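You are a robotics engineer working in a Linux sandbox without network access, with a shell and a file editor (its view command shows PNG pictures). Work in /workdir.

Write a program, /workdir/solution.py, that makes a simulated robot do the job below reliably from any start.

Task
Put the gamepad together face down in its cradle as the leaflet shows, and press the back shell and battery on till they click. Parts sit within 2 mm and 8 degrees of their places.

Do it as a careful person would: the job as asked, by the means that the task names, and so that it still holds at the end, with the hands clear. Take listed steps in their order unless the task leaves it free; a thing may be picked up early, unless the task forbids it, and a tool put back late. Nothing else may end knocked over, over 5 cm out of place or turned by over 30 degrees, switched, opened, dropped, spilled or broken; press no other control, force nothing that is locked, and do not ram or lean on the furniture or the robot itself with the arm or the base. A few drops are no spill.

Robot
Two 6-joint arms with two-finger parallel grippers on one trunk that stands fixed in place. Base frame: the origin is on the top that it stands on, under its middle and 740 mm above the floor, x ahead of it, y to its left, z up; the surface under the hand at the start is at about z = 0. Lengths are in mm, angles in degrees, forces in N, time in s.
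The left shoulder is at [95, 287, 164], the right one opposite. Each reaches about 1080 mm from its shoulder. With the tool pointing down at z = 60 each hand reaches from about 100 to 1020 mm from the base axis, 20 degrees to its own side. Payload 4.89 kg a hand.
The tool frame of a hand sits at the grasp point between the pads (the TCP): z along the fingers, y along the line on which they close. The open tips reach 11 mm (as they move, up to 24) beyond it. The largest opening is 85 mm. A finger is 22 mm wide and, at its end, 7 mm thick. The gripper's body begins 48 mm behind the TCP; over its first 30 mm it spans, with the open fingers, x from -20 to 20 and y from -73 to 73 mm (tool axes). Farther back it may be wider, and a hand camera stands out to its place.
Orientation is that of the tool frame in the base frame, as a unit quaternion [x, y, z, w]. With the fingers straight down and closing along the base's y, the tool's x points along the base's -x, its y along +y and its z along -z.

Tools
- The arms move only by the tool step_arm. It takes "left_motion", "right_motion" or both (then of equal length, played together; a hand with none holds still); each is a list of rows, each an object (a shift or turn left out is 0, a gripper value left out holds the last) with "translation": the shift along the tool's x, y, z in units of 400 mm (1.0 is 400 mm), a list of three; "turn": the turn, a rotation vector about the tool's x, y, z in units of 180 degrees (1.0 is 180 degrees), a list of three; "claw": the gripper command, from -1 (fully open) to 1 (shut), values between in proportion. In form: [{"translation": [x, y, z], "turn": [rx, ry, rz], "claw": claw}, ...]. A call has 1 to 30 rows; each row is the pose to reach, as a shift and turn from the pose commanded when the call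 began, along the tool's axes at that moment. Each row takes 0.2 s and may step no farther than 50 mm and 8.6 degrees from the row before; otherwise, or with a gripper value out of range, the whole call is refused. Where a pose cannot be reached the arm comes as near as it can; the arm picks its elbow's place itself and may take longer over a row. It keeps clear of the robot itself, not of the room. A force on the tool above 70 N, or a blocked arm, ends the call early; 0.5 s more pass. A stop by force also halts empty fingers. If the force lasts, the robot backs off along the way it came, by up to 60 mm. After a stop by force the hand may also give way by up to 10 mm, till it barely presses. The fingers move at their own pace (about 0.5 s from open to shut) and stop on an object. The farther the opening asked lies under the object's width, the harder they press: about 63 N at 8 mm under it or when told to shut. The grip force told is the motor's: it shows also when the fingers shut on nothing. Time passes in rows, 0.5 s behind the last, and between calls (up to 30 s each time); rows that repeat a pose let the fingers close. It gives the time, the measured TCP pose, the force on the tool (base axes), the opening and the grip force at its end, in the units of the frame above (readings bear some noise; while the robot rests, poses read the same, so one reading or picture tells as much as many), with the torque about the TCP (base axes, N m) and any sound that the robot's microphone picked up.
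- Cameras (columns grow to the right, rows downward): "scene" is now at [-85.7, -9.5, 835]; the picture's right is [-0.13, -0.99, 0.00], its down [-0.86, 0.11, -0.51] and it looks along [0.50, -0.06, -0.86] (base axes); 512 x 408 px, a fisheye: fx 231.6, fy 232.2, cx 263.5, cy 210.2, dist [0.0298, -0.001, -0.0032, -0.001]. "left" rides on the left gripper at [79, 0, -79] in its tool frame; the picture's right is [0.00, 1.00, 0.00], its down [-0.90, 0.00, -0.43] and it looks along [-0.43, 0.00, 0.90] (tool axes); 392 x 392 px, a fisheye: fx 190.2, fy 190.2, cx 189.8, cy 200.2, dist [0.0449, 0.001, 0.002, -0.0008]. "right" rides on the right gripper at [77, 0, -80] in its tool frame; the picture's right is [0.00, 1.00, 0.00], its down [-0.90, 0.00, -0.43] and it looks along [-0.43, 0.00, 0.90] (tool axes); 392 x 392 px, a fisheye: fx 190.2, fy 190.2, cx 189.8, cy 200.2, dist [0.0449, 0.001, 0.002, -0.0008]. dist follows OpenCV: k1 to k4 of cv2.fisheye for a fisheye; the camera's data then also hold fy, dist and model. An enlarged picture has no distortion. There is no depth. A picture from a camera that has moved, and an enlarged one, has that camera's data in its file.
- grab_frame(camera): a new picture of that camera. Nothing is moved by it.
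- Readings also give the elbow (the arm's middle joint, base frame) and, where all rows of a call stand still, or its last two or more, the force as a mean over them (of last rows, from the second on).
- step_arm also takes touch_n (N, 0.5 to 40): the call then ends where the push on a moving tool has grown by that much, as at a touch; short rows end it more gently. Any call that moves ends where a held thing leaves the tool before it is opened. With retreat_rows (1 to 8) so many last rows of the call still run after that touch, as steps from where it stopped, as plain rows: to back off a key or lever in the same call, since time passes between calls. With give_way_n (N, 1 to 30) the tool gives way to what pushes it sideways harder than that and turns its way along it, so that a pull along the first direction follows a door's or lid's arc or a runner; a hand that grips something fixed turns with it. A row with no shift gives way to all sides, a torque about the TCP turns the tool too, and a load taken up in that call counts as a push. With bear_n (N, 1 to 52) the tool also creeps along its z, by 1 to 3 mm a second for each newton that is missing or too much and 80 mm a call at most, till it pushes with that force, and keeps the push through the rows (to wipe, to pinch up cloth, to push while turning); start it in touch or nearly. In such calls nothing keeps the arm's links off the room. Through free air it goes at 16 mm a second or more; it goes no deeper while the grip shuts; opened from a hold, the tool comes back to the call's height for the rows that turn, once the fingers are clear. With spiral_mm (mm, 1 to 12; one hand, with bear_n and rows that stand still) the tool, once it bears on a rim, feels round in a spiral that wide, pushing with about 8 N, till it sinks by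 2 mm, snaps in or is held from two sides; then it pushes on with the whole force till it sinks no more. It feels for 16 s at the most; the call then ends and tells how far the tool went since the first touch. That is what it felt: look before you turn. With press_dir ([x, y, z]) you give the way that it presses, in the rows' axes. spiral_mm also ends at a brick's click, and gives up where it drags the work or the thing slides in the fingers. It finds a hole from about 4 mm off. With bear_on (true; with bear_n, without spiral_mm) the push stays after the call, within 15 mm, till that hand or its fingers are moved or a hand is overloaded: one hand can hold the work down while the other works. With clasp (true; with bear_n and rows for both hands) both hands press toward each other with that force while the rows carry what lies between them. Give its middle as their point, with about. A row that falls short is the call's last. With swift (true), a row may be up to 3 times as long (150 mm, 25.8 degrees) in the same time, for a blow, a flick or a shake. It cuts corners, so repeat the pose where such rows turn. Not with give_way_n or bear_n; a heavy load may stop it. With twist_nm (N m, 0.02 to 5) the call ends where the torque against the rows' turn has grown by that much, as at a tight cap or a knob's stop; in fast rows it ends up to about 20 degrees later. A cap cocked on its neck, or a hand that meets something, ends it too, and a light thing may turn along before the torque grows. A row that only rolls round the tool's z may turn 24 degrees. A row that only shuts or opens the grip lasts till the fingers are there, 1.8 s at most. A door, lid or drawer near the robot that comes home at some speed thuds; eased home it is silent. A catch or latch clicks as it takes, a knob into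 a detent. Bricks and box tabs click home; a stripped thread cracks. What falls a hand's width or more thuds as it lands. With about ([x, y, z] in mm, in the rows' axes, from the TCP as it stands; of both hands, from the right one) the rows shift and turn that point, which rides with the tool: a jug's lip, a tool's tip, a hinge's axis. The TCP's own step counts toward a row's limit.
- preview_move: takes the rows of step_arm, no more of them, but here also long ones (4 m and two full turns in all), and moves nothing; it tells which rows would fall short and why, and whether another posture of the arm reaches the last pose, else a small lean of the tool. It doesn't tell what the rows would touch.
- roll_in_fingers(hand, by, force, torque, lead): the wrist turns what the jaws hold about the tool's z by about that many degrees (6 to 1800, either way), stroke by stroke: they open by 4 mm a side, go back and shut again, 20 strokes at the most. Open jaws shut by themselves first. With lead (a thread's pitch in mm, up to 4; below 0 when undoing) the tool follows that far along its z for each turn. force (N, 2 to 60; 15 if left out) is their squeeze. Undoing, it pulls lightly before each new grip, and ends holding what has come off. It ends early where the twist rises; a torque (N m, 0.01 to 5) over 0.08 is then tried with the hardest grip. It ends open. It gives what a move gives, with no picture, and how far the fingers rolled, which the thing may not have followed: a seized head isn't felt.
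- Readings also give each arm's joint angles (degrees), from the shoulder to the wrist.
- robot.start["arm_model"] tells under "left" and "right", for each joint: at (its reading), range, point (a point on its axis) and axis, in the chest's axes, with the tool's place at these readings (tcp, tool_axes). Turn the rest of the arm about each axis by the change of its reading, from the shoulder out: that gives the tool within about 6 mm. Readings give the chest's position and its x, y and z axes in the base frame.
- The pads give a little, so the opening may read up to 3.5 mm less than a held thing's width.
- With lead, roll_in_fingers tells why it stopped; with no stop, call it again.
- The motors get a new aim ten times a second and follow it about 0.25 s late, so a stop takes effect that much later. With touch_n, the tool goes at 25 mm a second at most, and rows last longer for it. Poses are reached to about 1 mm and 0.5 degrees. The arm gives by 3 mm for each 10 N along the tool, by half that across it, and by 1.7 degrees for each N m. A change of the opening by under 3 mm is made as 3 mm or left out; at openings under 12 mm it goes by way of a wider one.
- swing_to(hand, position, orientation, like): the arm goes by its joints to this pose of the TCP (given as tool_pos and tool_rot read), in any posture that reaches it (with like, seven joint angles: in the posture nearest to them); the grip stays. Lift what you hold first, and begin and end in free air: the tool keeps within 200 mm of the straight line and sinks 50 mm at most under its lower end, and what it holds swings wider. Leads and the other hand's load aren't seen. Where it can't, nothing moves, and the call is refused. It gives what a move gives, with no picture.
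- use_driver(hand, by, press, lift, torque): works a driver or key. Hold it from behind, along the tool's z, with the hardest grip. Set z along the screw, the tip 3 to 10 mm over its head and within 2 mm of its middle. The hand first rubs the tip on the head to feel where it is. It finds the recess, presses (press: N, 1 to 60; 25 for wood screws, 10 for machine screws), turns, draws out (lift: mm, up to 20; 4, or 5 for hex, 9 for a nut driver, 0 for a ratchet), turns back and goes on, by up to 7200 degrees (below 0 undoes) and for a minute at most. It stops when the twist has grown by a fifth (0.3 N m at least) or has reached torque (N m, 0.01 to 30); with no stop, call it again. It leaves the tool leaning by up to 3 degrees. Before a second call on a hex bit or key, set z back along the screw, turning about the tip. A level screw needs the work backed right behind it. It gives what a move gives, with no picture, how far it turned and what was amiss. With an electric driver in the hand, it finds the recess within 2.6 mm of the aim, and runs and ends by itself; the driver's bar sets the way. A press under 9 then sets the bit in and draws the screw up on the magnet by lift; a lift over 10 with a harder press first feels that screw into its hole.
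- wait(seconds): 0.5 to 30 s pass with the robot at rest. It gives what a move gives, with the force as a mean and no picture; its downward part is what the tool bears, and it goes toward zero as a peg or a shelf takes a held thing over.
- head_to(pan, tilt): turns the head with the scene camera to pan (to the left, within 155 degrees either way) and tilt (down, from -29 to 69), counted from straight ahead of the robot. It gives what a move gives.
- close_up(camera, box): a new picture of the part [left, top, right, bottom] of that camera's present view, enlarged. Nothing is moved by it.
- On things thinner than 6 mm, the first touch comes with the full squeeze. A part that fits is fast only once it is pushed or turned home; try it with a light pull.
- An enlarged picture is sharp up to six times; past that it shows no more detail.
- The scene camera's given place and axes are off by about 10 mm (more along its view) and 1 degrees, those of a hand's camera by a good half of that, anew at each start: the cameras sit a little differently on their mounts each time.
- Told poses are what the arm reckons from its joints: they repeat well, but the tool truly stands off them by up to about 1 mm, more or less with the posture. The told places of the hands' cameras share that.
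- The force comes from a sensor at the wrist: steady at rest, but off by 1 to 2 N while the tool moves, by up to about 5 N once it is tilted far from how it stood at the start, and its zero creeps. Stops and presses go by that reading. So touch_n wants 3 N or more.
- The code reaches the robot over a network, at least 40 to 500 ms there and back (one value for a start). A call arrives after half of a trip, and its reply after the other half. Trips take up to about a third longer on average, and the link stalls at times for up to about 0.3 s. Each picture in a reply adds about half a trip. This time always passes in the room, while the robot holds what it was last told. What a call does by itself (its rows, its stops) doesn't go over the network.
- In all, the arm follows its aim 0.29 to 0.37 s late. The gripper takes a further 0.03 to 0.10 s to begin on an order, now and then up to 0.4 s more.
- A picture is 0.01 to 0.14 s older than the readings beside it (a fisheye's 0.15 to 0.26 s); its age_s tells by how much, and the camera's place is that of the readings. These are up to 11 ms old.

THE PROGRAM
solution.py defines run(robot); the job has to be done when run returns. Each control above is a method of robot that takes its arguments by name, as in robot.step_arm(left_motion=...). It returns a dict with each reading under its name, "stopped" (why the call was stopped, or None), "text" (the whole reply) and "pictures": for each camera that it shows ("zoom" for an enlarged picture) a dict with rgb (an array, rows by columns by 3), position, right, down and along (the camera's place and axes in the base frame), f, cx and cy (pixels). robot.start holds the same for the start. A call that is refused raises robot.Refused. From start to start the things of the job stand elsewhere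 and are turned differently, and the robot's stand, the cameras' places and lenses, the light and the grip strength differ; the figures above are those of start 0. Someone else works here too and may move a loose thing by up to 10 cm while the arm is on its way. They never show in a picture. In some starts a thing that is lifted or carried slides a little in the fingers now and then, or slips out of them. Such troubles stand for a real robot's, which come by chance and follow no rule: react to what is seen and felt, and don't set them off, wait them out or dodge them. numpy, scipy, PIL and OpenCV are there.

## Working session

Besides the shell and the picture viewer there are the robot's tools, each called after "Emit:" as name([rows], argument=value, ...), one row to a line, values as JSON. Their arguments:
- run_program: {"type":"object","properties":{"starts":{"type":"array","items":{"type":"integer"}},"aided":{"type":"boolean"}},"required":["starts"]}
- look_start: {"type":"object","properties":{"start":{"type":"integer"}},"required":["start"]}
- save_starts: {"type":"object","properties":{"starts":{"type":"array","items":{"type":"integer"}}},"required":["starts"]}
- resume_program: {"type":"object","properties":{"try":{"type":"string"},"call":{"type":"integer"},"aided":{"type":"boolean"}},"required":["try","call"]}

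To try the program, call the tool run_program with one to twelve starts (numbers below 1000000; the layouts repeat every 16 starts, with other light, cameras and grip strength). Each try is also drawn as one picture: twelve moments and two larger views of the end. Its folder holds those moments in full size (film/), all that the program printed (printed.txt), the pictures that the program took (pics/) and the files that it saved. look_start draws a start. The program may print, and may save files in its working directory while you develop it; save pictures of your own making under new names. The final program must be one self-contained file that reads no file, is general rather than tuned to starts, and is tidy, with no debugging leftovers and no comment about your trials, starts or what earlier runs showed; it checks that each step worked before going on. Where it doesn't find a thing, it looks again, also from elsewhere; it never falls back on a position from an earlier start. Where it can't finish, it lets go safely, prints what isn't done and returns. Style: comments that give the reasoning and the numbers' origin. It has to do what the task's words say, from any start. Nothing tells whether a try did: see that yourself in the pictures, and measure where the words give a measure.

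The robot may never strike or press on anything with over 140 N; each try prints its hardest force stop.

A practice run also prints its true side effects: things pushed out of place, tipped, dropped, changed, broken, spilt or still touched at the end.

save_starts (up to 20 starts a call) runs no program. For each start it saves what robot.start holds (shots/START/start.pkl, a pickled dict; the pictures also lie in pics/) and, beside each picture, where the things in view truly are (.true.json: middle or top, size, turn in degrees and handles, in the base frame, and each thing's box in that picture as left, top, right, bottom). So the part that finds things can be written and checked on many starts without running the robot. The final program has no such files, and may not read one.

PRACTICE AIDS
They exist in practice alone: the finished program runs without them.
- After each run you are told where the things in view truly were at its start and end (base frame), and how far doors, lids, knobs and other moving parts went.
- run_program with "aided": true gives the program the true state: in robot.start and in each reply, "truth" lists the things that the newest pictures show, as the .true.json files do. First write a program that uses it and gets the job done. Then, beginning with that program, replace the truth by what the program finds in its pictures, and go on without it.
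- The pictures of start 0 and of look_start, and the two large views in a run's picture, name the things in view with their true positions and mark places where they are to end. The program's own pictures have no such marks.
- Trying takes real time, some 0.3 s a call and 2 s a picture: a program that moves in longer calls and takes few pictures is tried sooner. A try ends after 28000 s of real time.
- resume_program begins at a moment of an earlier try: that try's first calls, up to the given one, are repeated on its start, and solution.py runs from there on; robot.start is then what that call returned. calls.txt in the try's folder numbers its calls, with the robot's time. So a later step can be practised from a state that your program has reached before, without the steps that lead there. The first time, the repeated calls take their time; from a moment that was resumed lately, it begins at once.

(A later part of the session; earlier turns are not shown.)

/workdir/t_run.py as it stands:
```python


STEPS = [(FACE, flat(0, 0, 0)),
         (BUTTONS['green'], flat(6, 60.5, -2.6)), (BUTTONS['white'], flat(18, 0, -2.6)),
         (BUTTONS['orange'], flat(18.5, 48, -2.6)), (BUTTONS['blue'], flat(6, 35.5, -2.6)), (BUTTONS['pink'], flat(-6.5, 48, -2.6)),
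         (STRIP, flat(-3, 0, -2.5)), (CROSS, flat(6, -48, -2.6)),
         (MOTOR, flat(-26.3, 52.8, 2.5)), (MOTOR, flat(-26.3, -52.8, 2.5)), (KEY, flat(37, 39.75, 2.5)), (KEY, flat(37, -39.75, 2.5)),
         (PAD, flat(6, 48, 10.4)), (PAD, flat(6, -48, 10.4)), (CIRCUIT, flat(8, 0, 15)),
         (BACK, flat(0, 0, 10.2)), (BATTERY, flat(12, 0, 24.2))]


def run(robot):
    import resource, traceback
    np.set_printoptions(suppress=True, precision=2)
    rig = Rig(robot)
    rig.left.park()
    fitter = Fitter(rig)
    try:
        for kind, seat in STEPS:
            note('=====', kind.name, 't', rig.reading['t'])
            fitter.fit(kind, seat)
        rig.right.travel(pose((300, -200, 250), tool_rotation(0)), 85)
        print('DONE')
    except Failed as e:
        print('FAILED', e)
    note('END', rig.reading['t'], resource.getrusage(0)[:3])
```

```bash
cd /workdir && ls && wc -l src/*.py t_run.py solution.py
```

```text
C6.pkl
C7.pkl
__pycache__
build.sh
cal0.py
cal2.npy
dev.py
ed.py
lastpics.py
lib0.py
m1.py
mk.sh
o1.txt
o2.txt
pics
runs
shots
solution.py
src
start0
t1.py
t10.py
t11.py
t12.py
t13.py
t14.py
t15.py
t16.py
t17.py
t18.py
t19.py
t2.py
t20.py
t21.py
t22.py
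t23.py
t3.py
t4.py
t5.py
t6.py
t7.py
t8.py
t9.py
t_collect.py
t_hand.py
t_look.py
t_reach.py
t_run.py
t_x.py
v
vis0.py
   226 src/a_geometry.py
    27 src/aa_debug.py
   198 src/b_parts.py
   404 src/c_vision.py
   369 src/d_arm.py
   296 src/e_bench.py
   111 src/f_grasp.py
   400 src/g_work.py
    26 t_run.py
  2057 solution.py
  4114 total
```

```bash
cd /workdir && cat src/g_work.py t_run.py
```

```text
# ---------------------------------------------------------------------------
# Taking parts and putting them in
# ---------------------------------------------------------------------------

CARRY_Z = 100.0      # TCP height at which a held part clears the gamepad by 15 mm


class Held:
    """A part between the fingers, with its pose in the tool's frame."""

    def __init__(self, kind, T, width):
        self.kind, self.T, self.width = kind, T, width


class Fitter:
    def __init__(self, rig):
        self.rig, self.arm = rig, rig.right
        self.bench = Bench(rig)
        self.held = None
        self.last_seen, self.left_at, self.shunned = None, None, []

    # Taking

    def choose(self, kind, sighting, goal):
        """The best transfer that the arm can do, the route to its start and the pose at its end; else None."""
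        arm, refused = self.arm, []
        terrain = Terrain(sighting.T[:3, 3], self.bench.things())
        keep('choose', self, kind, sighting, goal.poses, arm.pose, arm.joints)
        for transfer in transfers(kind, sighting, terrain, goal, arm.pose):
            if any(turn_between(transfer.take, T) < 14 for T in refused + self.shunned):
                continue
            put = next((T for T in transfer.puts[:12] if arm.can_stand(T)), None)
            if put is None:
                continue
            take = transfer.take
            route = arm.can_stand(take) and arm.plan(take @ pose(-STANDOFF * Z), [take, shifted(take, 40 * Z)],
                                                     transfer.grasp.width + PICK_GAPE, HOVER_Z)
            if route:
                note('chose cost %.1f w %d lean %.0f/%.0f yaw %.0f/%.0f refused %d' % (transfer.cost, transfer.grasp.width, leans(take[None])[0], leans(put[None])[0], yaw_and_lean(take[:3, :3])[0], yaw_and_lean(put[:3, :3])[0], len(refused)), apply(inv(take) @ sighting.T, kind.solid.middle).round(1))
                return transfer, route, put
            refused.append(take)
            if len(refused) > 60:
                break
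        return None

    def look_again(self, kind, sighting):
        """The part's pose as the hand sees it just before it goes in.

        The arm's own error changes with its posture, and someone may have moved the part meanwhile.
        """
        T, bench = sighting.T, self.bench
        pictures, others = [self.arm.zoom(apply(T, kind.solid.corners), 10)], bench.near(T[:3, 3])
        ways = doubt(1.5, 2.0)
        # One picture does not tell a small part's height, but the ground under it does.
        ground = bench.board[2, 3] + np.array([0, BOARD_TOP])
        gaps = apply(T, kind.solid.corners)[:, 2].min() - ground
        if (kind.small or kind is BATTERY) and np.abs(gaps).min() < 2.5:
            if tilt_of(T) < 3.5:
                T, ways = levelled(T), doubt(3.0, (0, 0, 4.0 * (kind is not CROSS)))
            T = shifted(T, Z * (ground[np.abs(gaps).argmin()] - apply(T, kind.solid.corners)[:, 2].min()))
            ways[2] = 0
        rough = search_pose(pictures, kind.solid, [T], grid_of(5, 0.7), 1.0, others, kind.colours)[0]
        fit = judged(pictures, kind, refit(pictures, kind.solid, rough.T, ways, others))
        note('again', (fit.T[:3, 3] - sighting.T[:3, 3]).round(2), 'turn %.1f tilt %.1f support %.2f share %.2f in %.2f' % (turn_between(fit.T, T), tilt_of(fit.T), fit.support, fit.share, fit.inside))
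        keep('again', bench, pictures, kind, sighting.T, fit.T)
        # Glare may wash the colour out of a single picture.
        if fit.share < (0.33 if fit.inside > 0.25 else 0.55):
            raise Failed('the %s is no longer where it was seen' % kind.name)
        return fit.T

    def take(self, kind, sighting, transfer, route):
        arm, width = self.arm, transfer.grasp.width
        arm.go(route, width + PICK_GAPE)
        arm.anchor()
        T = self.look_again(kind, sighting)
        take = T @ inv(sighting.T) @ transfer.take
        above = take @ pose(Z * (apply(inv(take) @ T, kind.solid.corners)[:, 2].min() - tip_depth(width) - 3))
        stopped = arm.play(straight(arm.aim, above, 4) + straight(above, take, 1.5) + [take] * 2, touch_n=TOUCH_N + 1)
        off = (inv(take) @ arm.pose)[:3, 3]
        note('down', off.round(2), '%.2f' % turn_between(take, arm.pose), arm.force, stopped)
        if off[2] < -1.2:
            self.shunned.append(transfer.take)
            raise Failed('the fingers met something beside the %s' % kind.name)
        arm.play([arm.aim] * 2, width - kind.squeeze)
        # The fingers bring the part to their middle.
        seen = inv(arm.pose) @ T
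        self.held = Held(kind, shifted(seen, Y * (inv(transfer.grasp.T) - seen)[1, 3]), width)
        note('closed', arm.opening, arm.read('grip_force'), arm.force)
        self.check_hold()
        clear = shifted(arm.aim, 12 * Z)
        arm.follow(straight(arm.aim, clear, 4) + straight(clear, shifted(clear, 28 * Z), 14))
        self.check_hold()

    def holding(self):
        # The pads give, so the opening may read up to 3.5 mm under the part's width.
        return self.arm.read('grip_force') > 1.2 and -4 < self.arm.opening - self.held.width < 2

    def check_hold(self):
        if not self.holding():
            note('hold', self.arm.opening, self.arm.read('grip_force'))
            raise Failed('the %s is not held as meant' % self.held.kind.name)

    def carry(self, end):
        self.arm.travel(end, height=CARRY_Z)
        self.check_hold()
        self.arm.anchor()

    # Putting in

    def see_held(self, pictures, height_known=False):
        """Measures how the part sits in the fingers, and gives its pose.

        One camera hardly tells a shift along the fingers from one toward itself, so the first is
        taken to be as at the grip, unless the picture shows that the part has slid.
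        """
        held, tool = self.held, self.arm.pose
        expected = tool @ held.T
        fit = refit(pictures, held.kind.solid, expected, doubt((1.0, 0.5, 0.2), (1.0, 2.0, 1.0), tool[:3, :3]))
        middle = held.kind.solid.middle
        if not height_known and (fit.support < 0.25 or np.linalg.norm(apply(fit.T, middle) - apply(expected, middle)) > 1.0):
            guesses = [tool @ nudged(held.T, apply(held.T, middle), np.r_[0, 0, 0, 0, pitch, 0]) for pitch in range(-24, 25, 6)]
            slides = np.array([[x, 0, z] for x in (-2, 0, 2) for z in range(-2, 9)]) @ tool[:3, :3].T
            ways = doubt((1.0, 0.5, 3.0), (1.0, 6.0, 1.0), tool[:3, :3])
            starts = [expected] + [rough.T for rough in search_pose(pictures, held.kind.solid, guesses, slides, 1.0)[:2]]
            fit = max((refit(pictures, held.kind.solid, T, ways) for T in starts), key=lambda fit: fit.support)
        note('held', (tool[:3, :3].T @ (apply(fit.T, middle) - apply(expected, middle))).round(2), (tool[:3, :3].T @ rotvec(fit.T[:3, :3] @ expected[:3, :3].T)).round(1), 'support %.2f share %.2f' % (fit.support, fit.share))
        if fit.support < 0.15:
            raise Failed('the %s does not show between the fingers' % held.kind.name)
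        held.T = inv(tool) @ fit.T
        return fit.T

    def see_arms(self):
        """Measures how the held cross key is turned: on the table its arms lay in the shadow of its disc."""
        arm, solid = self.arm, CROSS.solid
        picture = arm.zoom(apply(arm.pose @ self.held.T, solid.corners), 6)
        keep('arms', self, picture, arm.pose)
        T, scores = self.see_held([picture]), {}
        for turn in np.arange(-45, 45, 1.5):
            turned = T @ flat(0, 0, 0, turn)
            edges = Edges(picture, solid, turned, keep=solid.points[:, 2] < 7.5)
            if len(edges) >= 3:
                edges.match(turned, 0.5)
                scores[turn] = edges.weights @ (np.exp(-(edges.misses(turned) / 0.35) ** 2) - 0.3)
        turn = max(scores, key=scores.get, default=0.0)
        note('arms', turn, [(float(t), round(float(scores[t]), 1)) for t in sorted(scores, key=scores.get)[::-1][:8]])
        self.held.T = self.held.T @ flat(0, 0, 0, turn)

    def see_gamepad(self, pictures, hiding=()):
        """Measures the pose of what is in the cradle, by the shell that lies on top; at first by the cradle."""
        bench = self.bench
        shells = [(solid, T) for solid, T in bench.gamepad() if solid in (FACE.solid, BACK.solid)]
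        solid, T = shells[-1] if shells else (CRADLE, bench.shell @ flat(0, 0, -13))
        others = [thing for thing in bench.gamepad() if thing[0] is not solid] + list(hiding) + [(CRADLE, bench.cradle)] * bool(shells)
        fit = refit(pictures, solid, T, doubt(1.0, (0.3, 0.3, 0.5)), others)
        note('gamepad', (fit.T[:3, 3] - T[:3, 3]).round(2), rotvec(fit.T[:3, :3]).round(2), 'support %.2f share %.2f' % (fit.support, fit.share))
        if fit.support < 0.12:
            raise Failed('the gamepad does not show in the cradle')
        bench.shell = fit.T @ inv(T) @ bench.shell

    def see_both(self, seat, height_known=False):
        """Pictures of the held part over its seat; gives the tool's pose that seats it."""
        arm, kind = self.arm, self.held.kind
        corners = np.vstack([apply(T, kind.solid.corners) for T in (arm.pose @ self.held.T, self.bench.shell @ seat)])
        pictures = [arm.zoom(apply(self.bench.shell, FACE.solid.corners), 12), arm.zoom(corners, 8)]
        keep('both', self, pictures, seat, arm.pose)
        part = self.see_held(pictures[1:], height_known)
        self.see_gamepad(pictures, [(kind.solid, part)])
        return kind.nearest(self.bench.shell @ seat, part) @ inv(self.held.T)

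    def lower(self, seated, start, end, touch=TOUCH_N):
        """Goes to start (mm over the seat) and feels its way down to end. Gives the height that it reached."""
        arm = self.arm
        over = shifted(seated, Z * max(start, arm.aim[2, 3] - seated[2, 3]))
        begin, finish = shifted(seated, Z * start), shifted(seated, Z * end)
        arm.follow(straight(arm.aim, over) + straight(over, begin, 8))
        note('begin', (arm.pose[:3, 3] - begin[:3, 3]).round(2), rotvec(arm.pose[:3, :3] @ begin[:3, :3].T).round(2), arm.force)
        rest = arm.force
        stopped = arm.play(straight(begin, finish, 0.8) + [finish] * 2, touch_n=touch)
        note('lower to %.1f:' % end, (arm.pose[:3, 3] - seated[:3, 3]).round(2), (arm.force - rest).round(1), stopped and stopped[:60])
        self.check_hold()
        return arm.pose[2, 3] - seated[2, 3]

    def feel_round(self, seated):
        """With the part on a rim, feels round for the way in. Gives the height over the seat that it reached."""
        arm = self.arm
        stopped = arm.play([arm.aim] * 2, bear_n=4, spiral_mm=1.5, press_dir=(-arm.aim[2, :3]).tolist())
        note('spiral', (arm.pose[:3, 3] - seated[:3, 3]).round(2), arm.force, stopped)
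        self.check_hold()
        return arm.pose[2, 3] - seated[2, 3]

    def release_height(self, seated):
        """How far over its seat the part has to be let go for the fingers to have room."""
        terrain = Terrain(seated[:3, 3], self.bench.things())
        for margin in (0.5, 0.0):
            lift = lifts(terrain.widened(margin), seated[None], self.held.width)[0]
            if lift < self.held.kind.drop + 1 - 2 * margin:
                return lift
        raise Failed('the %s has shifted too far in the fingers' % self.held.kind.name)

    def put_in(self, seat, put):
        arm, kind = self.arm, self.held.kind
        hover = max(24.0, kind.entry + 20) + (0 if kind.small else 10)
        self.carry(shifted(kind.nearest(self.bench.shell @ seat, put @ self.held.T) @ inv(self.held.T), hover * Z))
        seated = self.see_both(seat)
        for attempt in range(3):
            lift = self.release_height(seated)
            guided = max(lift + 1.0, min(kind.drop, kind.entry - 2))
            # Where the fingers have room, the part is put right down on its seat.
            end = lift if lift > 0.3 else -1.0
            height = self.lower(seated, max(kind.entry, lift) + 2.5, end)
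            if guided < height < kind.entry - 0.4:
                # It stands in the mouth of its hole, whose slope takes it in under a little more force.
                height = self.lower(seated, height, end, 2 * TOUCH_N)
            if height > guided:
                height = self.feel_round(seated)
            if height <= guided:
                if height < lift - 0.6:
                    arm.move(shifted(arm.aim, (lift - height) * Z))
                self.let_go(RELEASE_GAPE, 30 * Z)
                return
            arm.move(shifted(arm.aim, 4 * Z))
            arm.anchor()
            seated = self.see_both(seat, True)
        raise Failed('the %s does not go in' % kind.name)

    def let_go(self, gape, away):
        arm = self.arm
        arm.play([arm.aim] * 2, self.held.width + gape)
        self.left_at = arm.pose @ self.held.T
        self.last_seen = apply(self.left_at, self.held.kind.solid.middle)
        self.held = None
        clear = shifted(arm.aim, away * 0.4)
        arm.follow(straight(arm.aim, clear, 4) + straight(clear, shifted(arm.aim, away), 10))

    # Checking and pressing home

    def see_in_seat(self, kind, seat):
        """Looks at the part at its seat; gives its pose in the seat's frame, or None if it does not show there."""
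        arm, bench, solid = self.arm, self.bench, kind.solid
        corners = apply(bench.shell @ seat, solid.corners)
        pictures = [arm.zoom(apply(bench.shell, FACE.solid.corners), 12), arm.zoom(corners, 12)]
        keep('seat', self, pictures, kind, seat)
        if kind not in (FACE, BACK):
            self.see_gamepad(pictures, [(solid, bench.shell @ seat)])
        place, others = bench.shell @ seat, bench.gamepad() + [(CRADLE, bench.cradle)]
        # In its seat a part is held sideways, so what the picture shows as a shift is mostly height.
        ways = doubt((0.3, 0.3, 2.0), 2.0)
        fit = refit(pictures[1:], solid, place, ways, others)
        tilts = [rot(bearing(azimuth, 90), 150 / solid.radius) for azimuth in range(0, 360, 60)]
        guesses = [nudged(shifted(place, 5 * Z), apply(place, solid.middle), np.r_[0, 0, 0, rotvec(R)]) for R in [np.eye(3)] + tilts]
        rough = search_pose(pictures[1:], solid, guesses, grid_of(1, 1, range(-3, 6)), 1.0, others)
        raised = max((refit(pictures[1:], solid, guess.T, 2 * ways, others) for guess in rough[:2]), key=lambda fit: fit.support)
        if raised.support > fit.support + 0.05:
            fit = raised
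        off = inv(place) @ fit.T
        note('CHECK', kind.name, off[:3, 3].round(2), rotvec(off[:3, :3]).round(1), 'support %.2f share %.2f' % (fit.support, fit.share), 'raised %.2f' % raised.support)
        return off if fit.support > 0.25 else None

    def press(self, point, force, leeway):
        """Presses on the point with the shut finger tips. Tells whether something clicked, and the height of the point then."""
        arm = self.arm
        present = yaw_and_lean(arm.pose[:3, :3])[0]
        terrain = Terrain(point, self.bench.things()).widened(1.0)
        yaws = sorted(range(-180, 180, 15), key=lambda yaw: abs(wrap(yaw - present)) / 100 - min(
            terrain.gaps(pose(point + tip_depth(0) * Z, tool_rotation(yaw))[None], hand_skin(0, 0))[0], 0) * 5)
        arm.touch_down(point, yaws, leeway)
        for push in np.linspace(0, force, int(np.ceil(force / 13)) + 1)[1:]:
            stopped = arm.play([arm.aim] * 4, bear_n=float(push))
            clicked = 'click' in self.rig.reading['text']
            note('press', push, arm.pose[:3, 3] - point - tip_depth(0) * Z, arm.force, stopped, self.rig.reading['text'].splitlines()[-1])
            if clicked:
                break
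        height = arm.pose[2, 3] - tip_depth(0)
        arm.move(shifted(arm.aim, 35 * Z), step=10)
        arm.move(arm.aim, 45)
        return clicked, height

    @staticmethod
    def sits(kind, off):
        """Whether a part that is so far off its seat is in it. The job allows 2 mm and 8 degrees; looking errs a little."""
        shift = apply(off, kind.solid.middle) - kind.solid.middle
        # The cross key's turn does not show, but it only gets down to its seat when turned right.
        turn = tilt_of(off) if kind is CROSS else turn_between(kind.nearest(off, np.eye(4)), np.eye(4))
        return np.linalg.norm(shift[:2]) < 1.4 and -2.5 < shift[2] < 1.3 + kind.proud and turn < min(6.0, 150 / kind.solid.radius)

    def settle(self, kind, seat):
        """Sees to it that the part just let go sits in its seat. Tells whether it does."""
        for attempt in range(3):
            off = self.see_in_seat(kind, seat)
            if off is None:
                return False
            if self.sits(kind, off):
                return True
            if attempt < 2:
                rise = max(apply(off, kind.top)[2] - kind.top[2], 0)
                self.press(apply(self.bench.shell @ seat, kind.top) + Z * rise / 2, 6.0, rise / 2 + 3)
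        return False

    def click_home(self, kind, seat):
        """Presses the part till it clicks. Tells whether it did."""
        top = apply(self.bench.shell @ seat, kind.top)
        clicked, height = self.press(top + Z * kind.proud / 2, 52.0, kind.proud / 2 + 3)
        note('CLICK', clicked, height - top[2])
        self.see_in_seat(kind, seat)
        return clicked

    # Parts that lie on their side, and mishaps

    def open_ground(self, kind, near, rolls):
        """Goals on free places of the kit board, for the part turned about its y by one of these angles."""
        bench = self.bench
        for spot in bench.free_spots(near):
            poses, costs = [], []
            for roll, yaw, S in itertools.product(rolls, range(0, 360, 30), kind.symmetries[:1] + kind.symmetries[kind.spins:]):
                poses.append(lying_at(kind.solid, rot(Z, yaw) @ rot(Y, roll), spot, spot[2]) @ S)
                costs.append(0.15 * abs(abs(roll) - abs(rolls[0])))
            yield Goal(poses, Terrain(spot, bench.things()), 3.5, costs)

    def turn_over(self, kind, sighting):
        """Sets the part down in the open, upright if one grip allows it, else on its side."""
        upright, on_side = (0, 10, -10), (80, -80, 90, -90, 70, -70, 100, -100, 110, -110)
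        for rolls in (upright, on_side) if tilt_of(sighting.T) > 105 else (upright,):
            for goal in self.open_ground(kind, sighting.T[:3, 3], rolls):
                choice = self.choose(kind, sighting, goal)
                if choice:
                    transfer, route, put = choice
                    self.take(kind, sighting, transfer, route)
                    self.set_down(put)
                    return
        raise Failed('there is no way to grip the %s' % kind.name)

    def set_down(self, put):
        """Lowers the held part onto the kit board, till it or a finger touches, and lets go."""
        arm, kind = self.arm, self.held.kind
        self.carry(shifted(put, 25 * Z))
        lowest = min(apply(arm.aim @ self.held.T, kind.solid.corners)[:, 2].min(),
                     apply(arm.aim, hand_skin(self.held.width, self.held.width))[:, 2].min())
        self.lower(shifted(arm.aim, Z * (self.bench.cradle[2, 3] - lowest)), 8.0, -3.0)
        arm.move(shifted(arm.aim, 0.7 * Z))
        self.let_go(PICK_GAPE, -25 * arm.pose[:3, 2] + 15 * Z)

    def free_hand(self):
        """After a mishap: lifts the hand clear, and sets down whatever it still holds."""
        arm, held = self.arm, self.held
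        if held:
            self.last_seen = apply(arm.pose @ held.T, held.kind.solid.middle)
            if not self.holding():
                arm.play([arm.aim] * 2, max(held.width, arm.opening) + RELEASE_GAPE)
                self.held = None
                self.last_seen[2] = Terrain(self.last_seen, self.bench.things()).at(self.last_seen) + held.kind.solid.middle[2]
        arm.play(straight(arm.aim, shifted(arm.aim, Z * max(0, CARRY_Z - arm.aim[2, 3])), 10))
        if self.held:
            for goal in self.open_ground(held.kind, self.last_seen, (0,)):
                for _, put in goal.options(Grasp(inv(held.T), held.width, 0.0)):
                    if arm.can_stand(put) and arm.plan(shifted(put, 25 * Z), [put], height=CARRY_Z):
                        return self.set_down(put)
            raise Failed('there is no place to set the %s down' % held.kind.name)

    def bring(self, kind, seat):
        """Finds a part of this kind and does what it needs next. Tells whether it then sits in its seat."""
        bench = self.bench
        sighting = bench.find(kind, self.last_seen)
        self.last_seen = apply(sighting.T, kind.solid.middle)
        place = bench.shell @ seat
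        if not self.sits(kind, inv(place) @ sighting.T):
            if kind is CROSS and self.left_at is not None and distance(self.left_at, sighting.T) < 4 and tilt_of(sighting.T) < 10:
                sighting.T = pose(sighting.T[:3, 3], levelled(self.left_at)[:3, :3])
            goal = Goal([place @ S for S in kind.symmetries], Terrain(place[:3, 3], bench.things()), kind.drop)
            choice = tilt_of(sighting.T) < 40 and self.choose(kind, sighting, goal)
            if not choice:
                self.turn_over(kind, sighting)
                return False
            transfer, route, put = choice
            self.take(kind, sighting, transfer, route)
            if kind is CROSS:
                self.see_arms()
                if not goal.options(Grasp(inv(self.held.T), self.held.width, 0.0)):
                    raise Failed('as the cross key is turned, the fingers would meet the pins round its seat')
            self.put_in(seat, put)
            if not self.settle(kind, seat):
                return False
        return not kind.proud or self.click_home(kind, seat)

    def fit(self, kind, seat):
        """Brings a part of this kind into its seat (in the face shell's frame), trying again after mishaps."""
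        self.last_seen, self.left_at, self.shunned = None, None, []
        for attempt in range(6):
            try:
                if self.bring(kind, seat):
                    self.bench.fitted.append((kind.solid, seat))
                    return
            except Failed as trouble:
                print('%s: %s' % (kind.name, trouble))
                note('TROUBLE', trouble)
                if 'not to be found' in str(trouble):
                    raise
                self.free_hand()
        raise Failed('the %s could not be put in' % kind.name)


STEPS = [(FACE, flat(0, 0, 0)),
         (BUTTONS['green'], flat(6, 60.5, -2.6)), (BUTTONS['white'], flat(18, 0, -2.6)),
         (BUTTONS['orange'], flat(18.5, 48, -2.6)), (BUTTONS['blue'], flat(6, 35.5, -2.6)), (BUTTONS['pink'], flat(-6.5, 48, -2.6)),
         (STRIP, flat(-3, 0, -2.5)), (CROSS, flat(6, -48, -2.6)),
         (MOTOR, flat(-26.3, 52.8, 2.5)), (MOTOR, flat(-26.3, -52.8, 2.5)), (KEY, flat(37, 39.75, 2.5)), (KEY, flat(37, -39.75, 2.5)),
         (PAD, flat(6, 48, 10.4)), (PAD, flat(6, -48, 10.4)), (CIRCUIT, flat(8, 0, 15)),
         (BACK, flat(0, 0, 10.2)), (BATTERY, flat(12, 0, 24.2))]


def run(robot):
    import resource, traceback
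    np.set_printoptions(suppress=True, precision=2)
    rig = Rig(robot)
    rig.left.park()
    fitter = Fitter(rig)
    try:
        for kind, seat in STEPS:
            note('=====', kind.name, 't', rig.reading['t'])
            fitter.fit(kind, seat)
        rig.right.travel(pose((300, -200, 250), tool_rotation(0)), 85)
        print('DONE')
    except Failed as e:
        print('FAILED', e)
    note('END', rig.reading['t'], resource.getrusage(0)[:3])
```

Emit:
run_program(starts=[0,7,8,9,10,13])

```text
start 0: the program ran to its end; ended at 925 s after 643 calls; force stops 0; side effects: none; picture: runs/027_start0/film.png
truly, at the start (base frame, mm): gamepad face shell middle [390.0, 195.0, 26.0], turned -90.0 degrees; cross key middle [113.0, -76.0, 6.0], turned -121.0 degrees; orange gamepad button middle [143.0, 59.0, 6.0], turned -53.0 degrees; blue gamepad button middle [137.0, 135.0, 6.0], turned 45.0 degrees; menu key strip middle [275.0, 256.0, 16.0], turned 61.0 degrees; shoulder key middle [216.0, 168.0, 15.0], turned 82.0 degrees; shoulder key middle [350.0, 310.0, 6.0], turned -176.0 degrees; small vibration motor middle [258.0, 160.0, 19.0], turned 19.0 degrees; small vibration motor middle [159.0, 98.0, 9.0], turned -62.0 degrees; rubber contact pad middle [228.0, -145.0, 21.0], turned -90.0 degrees; rubber contact pad middle [228.0, -210.0, 21.0], turned -90.0 degrees; gamepad circuit board middle [300.0, -210.0, 23.0], turned -90.0 degrees; gamepad back shell middle [395.0, -210.0, 19.0], turned -90.0 degrees; clip-on battery middle [431.0, -19.0, 17.0], turned -115.0 degrees; gamepad leaflet middle [587.0, -78.0, 133.0], turned -89.0 degrees; fuses case middle [667.0, 342.0, 32.0], turned -92.0 degrees
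truly, at the end (base frame, mm): gamepad face shell middle [256.0, -11.0, 33.0], turned -90.0 degrees; cross key middle [261.0, -58.0, 26.0], turned 179.0 degrees; orange gamepad button middle [274.0, 37.0, 26.0], turned 85.0 degrees; pink gamepad button middle [249.0, 38.0, 26.0], turned -130.0 degrees; white gamepad button middle [273.0, -10.0, 26.0], turned -124.0 degrees; menu key strip middle [253.0, -11.0, 27.0], turned -90.0 degrees; shoulder key middle [293.0, 29.0, 30.0], turned -90.0 degrees; shoulder key middle [292.0, -50.0, 30.0], turned 90.0 degrees; small vibration motor middle [229.0, -64.0, 34.0], turned -70.0 degrees; small vibration motor middle [229.0, 42.0, 34.0], turned 149.0 degrees; rubber contact pad middle [267.0, 38.0, 38.0], turned -152.0 degrees; rubber contact pad middle [228.0, -210.0, 21.0], turned -90.0 degrees; gamepad circuit board middle [300.0, -210.0, 23.0], turned -90.0 degrees; gamepad back shell middle [395.0, -210.0, 19.0], turned -90.0 degrees; clip-on battery middle [431.0, -19.0, 17.0], turned -115.0 degrees; gamepad cradle middle [255.0, -10.0, 20.0], turned -90.0 degrees
green button: the green button is no longer where it was seen
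cross key: as the cross key is turned, the fingers would meet the pins round its seat
contact pad: there is no way to grip the contact pad
contact pad: there is no way to grip the contact pad
contact pad: there is no way to grip the contact pad
contact pad: there is no way to grip the contact pad
contact pad: there is no way to grip the contact pad
FAILED the contact pad could not be put in

start 7: the program ran to its end; ended at 753 s after 570 calls; force stops 0; side effects: none; picture: runs/027_start7/film.png
truly, at the start (base frame, mm): gamepad face shell middle [390.0, 195.0, 26.0], turned -90.0 degrees; orange gamepad button middle [185.0, 315.0, 6.0], turned 135.0 degrees; menu key strip middle [281.0, 128.0, 16.0], turned 136.0 degrees; small vibration motor middle [326.0, 279.0, 19.0], turned 163.0 degrees; rubber contact pad middle [228.0, -145.0, 21.0], turned -90.0 degrees; rubber contact pad middle [228.0, -210.0, 21.0], turned -90.0 degrees; gamepad circuit board middle [300.0, -210.0, 23.0], turned -90.0 degrees; gamepad back shell middle [395.0, -210.0, 19.0], turned -90.0 degrees; clip-on battery middle [383.0, 42.0, 17.0], turned -25.0 degrees; gamepad leaflet middle [603.0, 12.0, 133.0], turned -85.0 degrees; springs case middle [660.0, 510.0, 32.0], turned -87.0 degrees; gamepad kit board middle [320.0, -10.0, 10.0], turned -90.0 degrees; fuses case middle [667.0, 342.0, 32.0], turned -92.0 degrees; gamepad cradle middle [255.0, -10.0, 20.0], turned -90.0 degrees; duster middle [299.0, 435.0, 23.0], its own corners [[287.0, 523.0, 25.0], [280.0, 437.0, 5.0], [260.0, 379.0, 10.0], [378.0, 436.0, 6.0]], 19% lying open
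truly, at the end (base frame, mm): gamepad face shell middle [256.0, -10.0, 33.0], turned -90.0 degrees; cross key middle [262.0, -58.0, 26.0], turned -89.0 degrees; orange gamepad button middle [274.0, 38.0, 26.0], turned -29.0 degrees; green gamepad button middle [261.0, 51.0, 26.0], turned 102.0 degrees; pink gamepad button middle [249.0, 39.0, 26.0], turned 60.0 degrees; blue gamepad button middle [262.0, 26.0, 26.0], turned -152.0 degrees; white gamepad button middle [273.0, -10.0, 26.0], turned -55.0 degrees; menu key strip middle [253.0, -10.0, 27.0], turned -90.0 degrees; shoulder key middle [292.0, 30.0, 30.0], turned -90.0 degrees; shoulder key middle [172.0, 119.0, 6.0], turned 169.0 degrees; small vibration motor middle [230.0, -62.0, 34.0], turned -32.0 degrees; small vibration motor middle [229.0, 43.0, 34.0], turned -71.0 degrees; rubber contact pad middle [228.0, -145.0, 21.0], turned -90.0 degrees; rubber contact pad middle [228.0, -210.0, 21.0], turned -90.0 degrees; gamepad circuit board middle [300.0, -210.0, 23.0], turned -90.0 degrees; gamepad back shell middle [395.0, -210.0, 19.0], turned -90.0 degrees
shoulder key: there is no way to grip the shoulder key
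shoulder key: there is no way to grip the shoulder key
shoulder key: there is no way to grip the shoulder key
shoulder key: there is no way to grip the shoulder key
shoulder key: there is no way to grip the shoulder key
shoulder key: there is no way to grip the shoulder key
FAILED the shoulder key could not be put in

start 8: the program ran to its end; ended at 734 s after 508 calls; force stops 0; side effects: none; picture: runs/027_start8/film.png
truly, at the start (base frame, mm): gamepad face shell middle [406.0, 223.0, 26.0], turned 80.0 degrees; cross key middle [141.0, 188.0, 6.0], turned 174.0 degrees; green gamepad button middle [174.0, 353.0, 6.0], turned -88.0 degrees; menu key strip middle [212.0, 173.0, 16.0], turned 160.0 degrees; shoulder key middle [320.0, 354.0, 5.0], turned 151.0 degrees; shoulder key middle [260.0, 271.0, 15.0], turned -112.0 degrees; small vibration motor middle [273.0, 186.0, 19.0], turned 151.0 degrees; small vibration motor middle [163.0, 243.0, 9.0], turned -174.0 degrees; rubber contact pad middle [228.0, -95.0, 21.0], turned -90.0 degrees; rubber contact pad middle [228.0, -160.0, 21.0], turned -90.0 degrees; gamepad circuit board middle [300.0, -160.0, 23.0], turned -90.0 degrees; gamepad back shell middle [417.0, -103.0, 19.0], turned 93.0 degrees; clip-on battery middle [413.0, 90.0, 17.0], turned 97.0 degrees; gamepad leaflet middle [589.0, -22.0, 133.0], turned -87.0 degrees; springs case middle [660.0, 560.0, 32.0], turned -87.0 degrees; fuses case middle [667.0, 392.0, 32.0], turned -92.0 degrees
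truly, at the end (base frame, mm): gamepad face shell middle [255.0, 40.0, 33.0], turned -90.0 degrees; menu key strip middle [251.0, 40.0, 27.0], turned -90.0 degrees; shoulder key middle [320.0, 354.0, 5.0], turned 151.0 degrees; shoulder key middle [291.0, 80.0, 30.0], turned -90.0 degrees; small vibration motor middle [227.0, -13.0, 34.0], turned -120.0 degrees; gamepad circuit board middle [300.0, -160.0, 23.0], turned -90.0 degrees; gamepad back shell middle [417.0, -103.0, 19.0], turned 93.0 degrees; clip-on battery middle [413.0, 90.0, 17.0], turned 97.0 degrees; duster middle [298.0, 485.0, 23.0], its own corners [[286.0, 573.0, 25.0], [280.0, 487.0, 5.0], [259.0, 429.0, 10.0], [378.0, 486.0, 6.0]], 19% lying open; rag tub middle [290.0, 485.0, 20.0], turned -90.0 degrees; fuses case middle [667.0, 392.0, 32.0], turned -92.0 degrees; springs case middle [660.0, 560.0, 32.0], turned -87.0 degrees; gamepad kit board middle [320.0, 40.0, 10.0], turned -90.0 degrees; gamepad cradle middle [255.0, 40.0, 20.0], turned -90.0 degrees
cross key: as the cross key is turned, the fingers would meet the pins round its seat
shoulder key: there is no way to grip the shoulder key
shoulder key: there is no way to grip the shoulder key
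shoulder key: there is no way to grip the shoulder key
shoulder key: there is no way to grip the shoulder key
shoulder key: there is no way to grip the shoulder key
shoulder key: there is no way to grip the shoulder key
FAILED the shoulder key could not be put in

start 9: the program ran to its end; ended at 1255 s after 700 calls; force stops 0; side effects: gp rear is still touched; picture: runs/027_start9/film.png
truly, at the start (base frame, mm): gamepad face shell middle [393.0, 176.0, 26.0], turned 89.0 degrees; cross key middle [91.0, 190.0, 6.0], turned -3.0 degrees; orange gamepad button middle [314.0, 236.0, 16.0], turned -147.0 degrees; green gamepad button middle [138.0, -79.0, 6.0], turned 171.0 degrees; pink gamepad button middle [309.0, 274.0, 16.0], turned -122.0 degrees; blue gamepad button middle [159.0, 52.0, 6.0], turned 101.0 degrees; white gamepad button middle [140.0, 132.0, 6.0], turned -53.0 degrees; menu key strip middle [199.0, 303.0, 6.0], turned 24.0 degrees; shoulder key middle [176.0, 176.0, 5.0], turned 91.0 degrees; shoulder key middle [214.0, 182.0, 15.0], turned -33.0 degrees; small vibration motor middle [136.0, 90.0, 9.0], turned -141.0 degrees; small vibration motor middle [260.0, 303.0, 9.0], turned 7.0 degrees; rubber contact pad middle [228.0, -145.0, 21.0], turned -90.0 degrees; rubber contact pad middle [228.0, -210.0, 21.0], turned -90.0 degrees; gamepad circuit board middle [300.0, -210.0, 23.0], turned -90.0 degrees; gamepad back shell middle [395.0, -210.0, 19.0], turned -90.0 degrees
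truly, at the end (base frame, mm): gamepad face shell middle [365.0, -68.0, 27.0], turned -90.0 degrees; orange gamepad button middle [384.0, -20.0, 25.0], turned 51.0 degrees; pink gamepad button middle [359.0, -20.0, 25.0], turned 35.0 degrees; shoulder key middle [402.0, -108.0, 20.0], turned -89.0 degrees; shoulder key middle [403.0, -28.0, 28.0], turned -90.0 degrees; gamepad back shell middle [365.0, -69.0, 36.0], turned -90.0 degrees; clip-on battery middle [372.0, 27.0, 17.0], turned -147.0 degrees; gamepad kit board middle [320.0, -10.0, 10.0], turned -90.0 degrees; gamepad cradle middle [256.0, -9.0, 20.0], turned -90.0 degrees; gamepad leaflet middle [597.0, -7.0, 133.0], turned -83.0 degrees
green button: the green button is not held as meant
back shell: the right arm fell short of its aim
back shell: the right arm fell short of its aim
back shell: the right arm fell short of its aim
back shell: the gamepad does not show in the cradle
FAILED the right arm fell short of its aim

start 10: the program ran to its end; ended at 1125 s after 709 calls; force stops 0; side effects: none; picture: runs/027_start10/film.png
truly, at the start (base frame, mm): gamepad face shell middle [390.0, 195.0, 26.0], turned -90.0 degrees; cross key middle [49.0, 129.0, 6.0], turned 137.0 degrees; green gamepad button middle [301.0, 240.0, 16.0], turned 36.0 degrees; menu key strip middle [331.0, 298.0, 6.0], turned 175.0 degrees; small vibration motor middle [231.0, 121.0, 19.0], turned 39.0 degrees; small vibration motor middle [265.0, 245.0, 19.0], turned 0.0 degrees; rubber contact pad middle [228.0, -145.0, 21.0], turned -90.0 degrees; rubber contact pad middle [228.0, -210.0, 21.0], turned -90.0 degrees; gamepad circuit board middle [300.0, -210.0, 23.0], turned -90.0 degrees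; gamepad back shell middle [395.0, -210.0, 19.0], turned -90.0 degrees; clip-on battery middle [405.0, 42.0, 17.0], turned 51.0 degrees; gamepad leaflet middle [588.0, 25.0, 133.0], turned -85.0 degrees; fuses case middle [667.0, 342.0, 32.0], turned -92.0 degrees; springs case middle [660.0, 510.0, 32.0], turned -87.0 degrees; gamepad kit board middle [320.0, -10.0, 10.0], turned -90.0 degrees; gamepad cradle middle [255.0, -10.0, 20.0], turned -90.0 degrees
truly, at the end (base frame, mm): gamepad face shell middle [257.0, -9.0, 33.0], turned -90.0 degrees; green gamepad button middle [263.0, 51.0, 26.0], turned -46.0 degrees; menu key strip middle [253.0, -10.0, 27.0], turned 90.0 degrees; shoulder key middle [293.0, 31.0, 30.0], turned -90.0 degrees; shoulder key middle [293.0, -49.0, 30.0], turned -90.0 degrees; gamepad back shell middle [257.0, -9.0, 42.0], turned -90.0 degrees; clip-on battery middle [406.0, 43.0, 17.0], turned 51.0 degrees; gamepad cradle middle [256.0, -9.0, 20.0], turned -90.0 degrees; gamepad kit board middle [321.0, -9.0, 10.0], turned -90.0 degrees; gamepad leaflet middle [588.0, 25.0, 133.0], turned -85.0 degrees
cross key: as the cross key is turned, the fingers would meet the pins round its seat
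cross key: as the cross key is turned, the fingers would meet the pins round its seat
contact pad: the contact pad is not held as meant
contact pad: the contact pad is not held as meant
back shell: the right arm fell short of its aim
back shell: the right arm fell short of its aim
back shell: the right arm fell short of its aim
back shell: the right arm fell short of its aim
back shell: the right arm fell short of its aim
back shell: the right arm fell short of its aim
FAILED the back shell could not be put in

start 13: the program ran to its end; ended at 1168 s after 716 calls; force stops 0; side effects: none; picture: runs/027_start13/film.png
truly, at the start (base frame, mm): gamepad face shell middle [393.0, 158.0, 26.0], turned -90.0 degrees; cross key middle [240.0, 116.0, 16.0], turned -21.0 degrees; orange gamepad button middle [327.0, 310.0, 6.0], turned 9.0 degrees; pink gamepad button middle [148.0, 9.0, 6.0], turned 99.0 degrees; blue gamepad button middle [162.0, -46.0, 6.0], turned -123.0 degrees; white gamepad button middle [268.0, 315.0, 6.0], turned 6.0 degrees; shoulder key middle [168.0, 312.0, 5.0], turned -88.0 degrees; small vibration motor middle [162.0, 74.0, 9.0], turned 140.0 degrees; small vibration motor middle [176.0, 192.0, 9.0], turned -9.0 degrees; rubber contact pad middle [228.0, -145.0, 21.0], turned -90.0 degrees; rubber contact pad middle [228.0, -210.0, 21.0], turned -90.0 degrees; gamepad circuit board middle [300.0, -210.0, 23.0], turned -90.0 degrees; gamepad back shell middle [395.0, -210.0, 19.0], turned -90.0 degrees; clip-on battery middle [414.0, -66.0, 17.0], turned 75.0 degrees; fuses case middle [667.0, 342.0, 32.0], turned -92.0 degrees; gamepad leaflet middle [608.0, -34.0, 133.0], turned -90.0 degrees
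truly, at the end (base frame, mm): gamepad face shell middle [257.0, -8.0, 33.0], turned -90.0 degrees; orange gamepad button middle [275.0, 40.0, 26.0], turned -171.0 degrees; shoulder key middle [294.0, -48.0, 30.0], turned -90.0 degrees; shoulder key middle [294.0, 32.0, 30.0], turned -91.0 degrees; gamepad back shell middle [257.0, -8.0, 42.0], turned -90.0 degrees; clip-on battery middle [415.0, -65.0, 17.0], turned 75.0 degrees; gamepad cradle middle [256.0, -9.0, 20.0], turned -90.0 degrees; gamepad kit board middle [321.0, -9.0, 10.0], turned -90.0 degrees; gamepad leaflet middle [608.0, -34.0, 133.0], turned -90.0 degrees
contact pad: the contact pad is not held as meant
back shell: the right arm fell short of its aim
back shell: the right arm fell short of its aim
back shell: the right arm fell short of its aim
back shell: the right arm fell short of its aim
back shell: the right arm fell short of its aim
back shell: the right arm fell short of its aim
FAILED the back shell could not be put in
```

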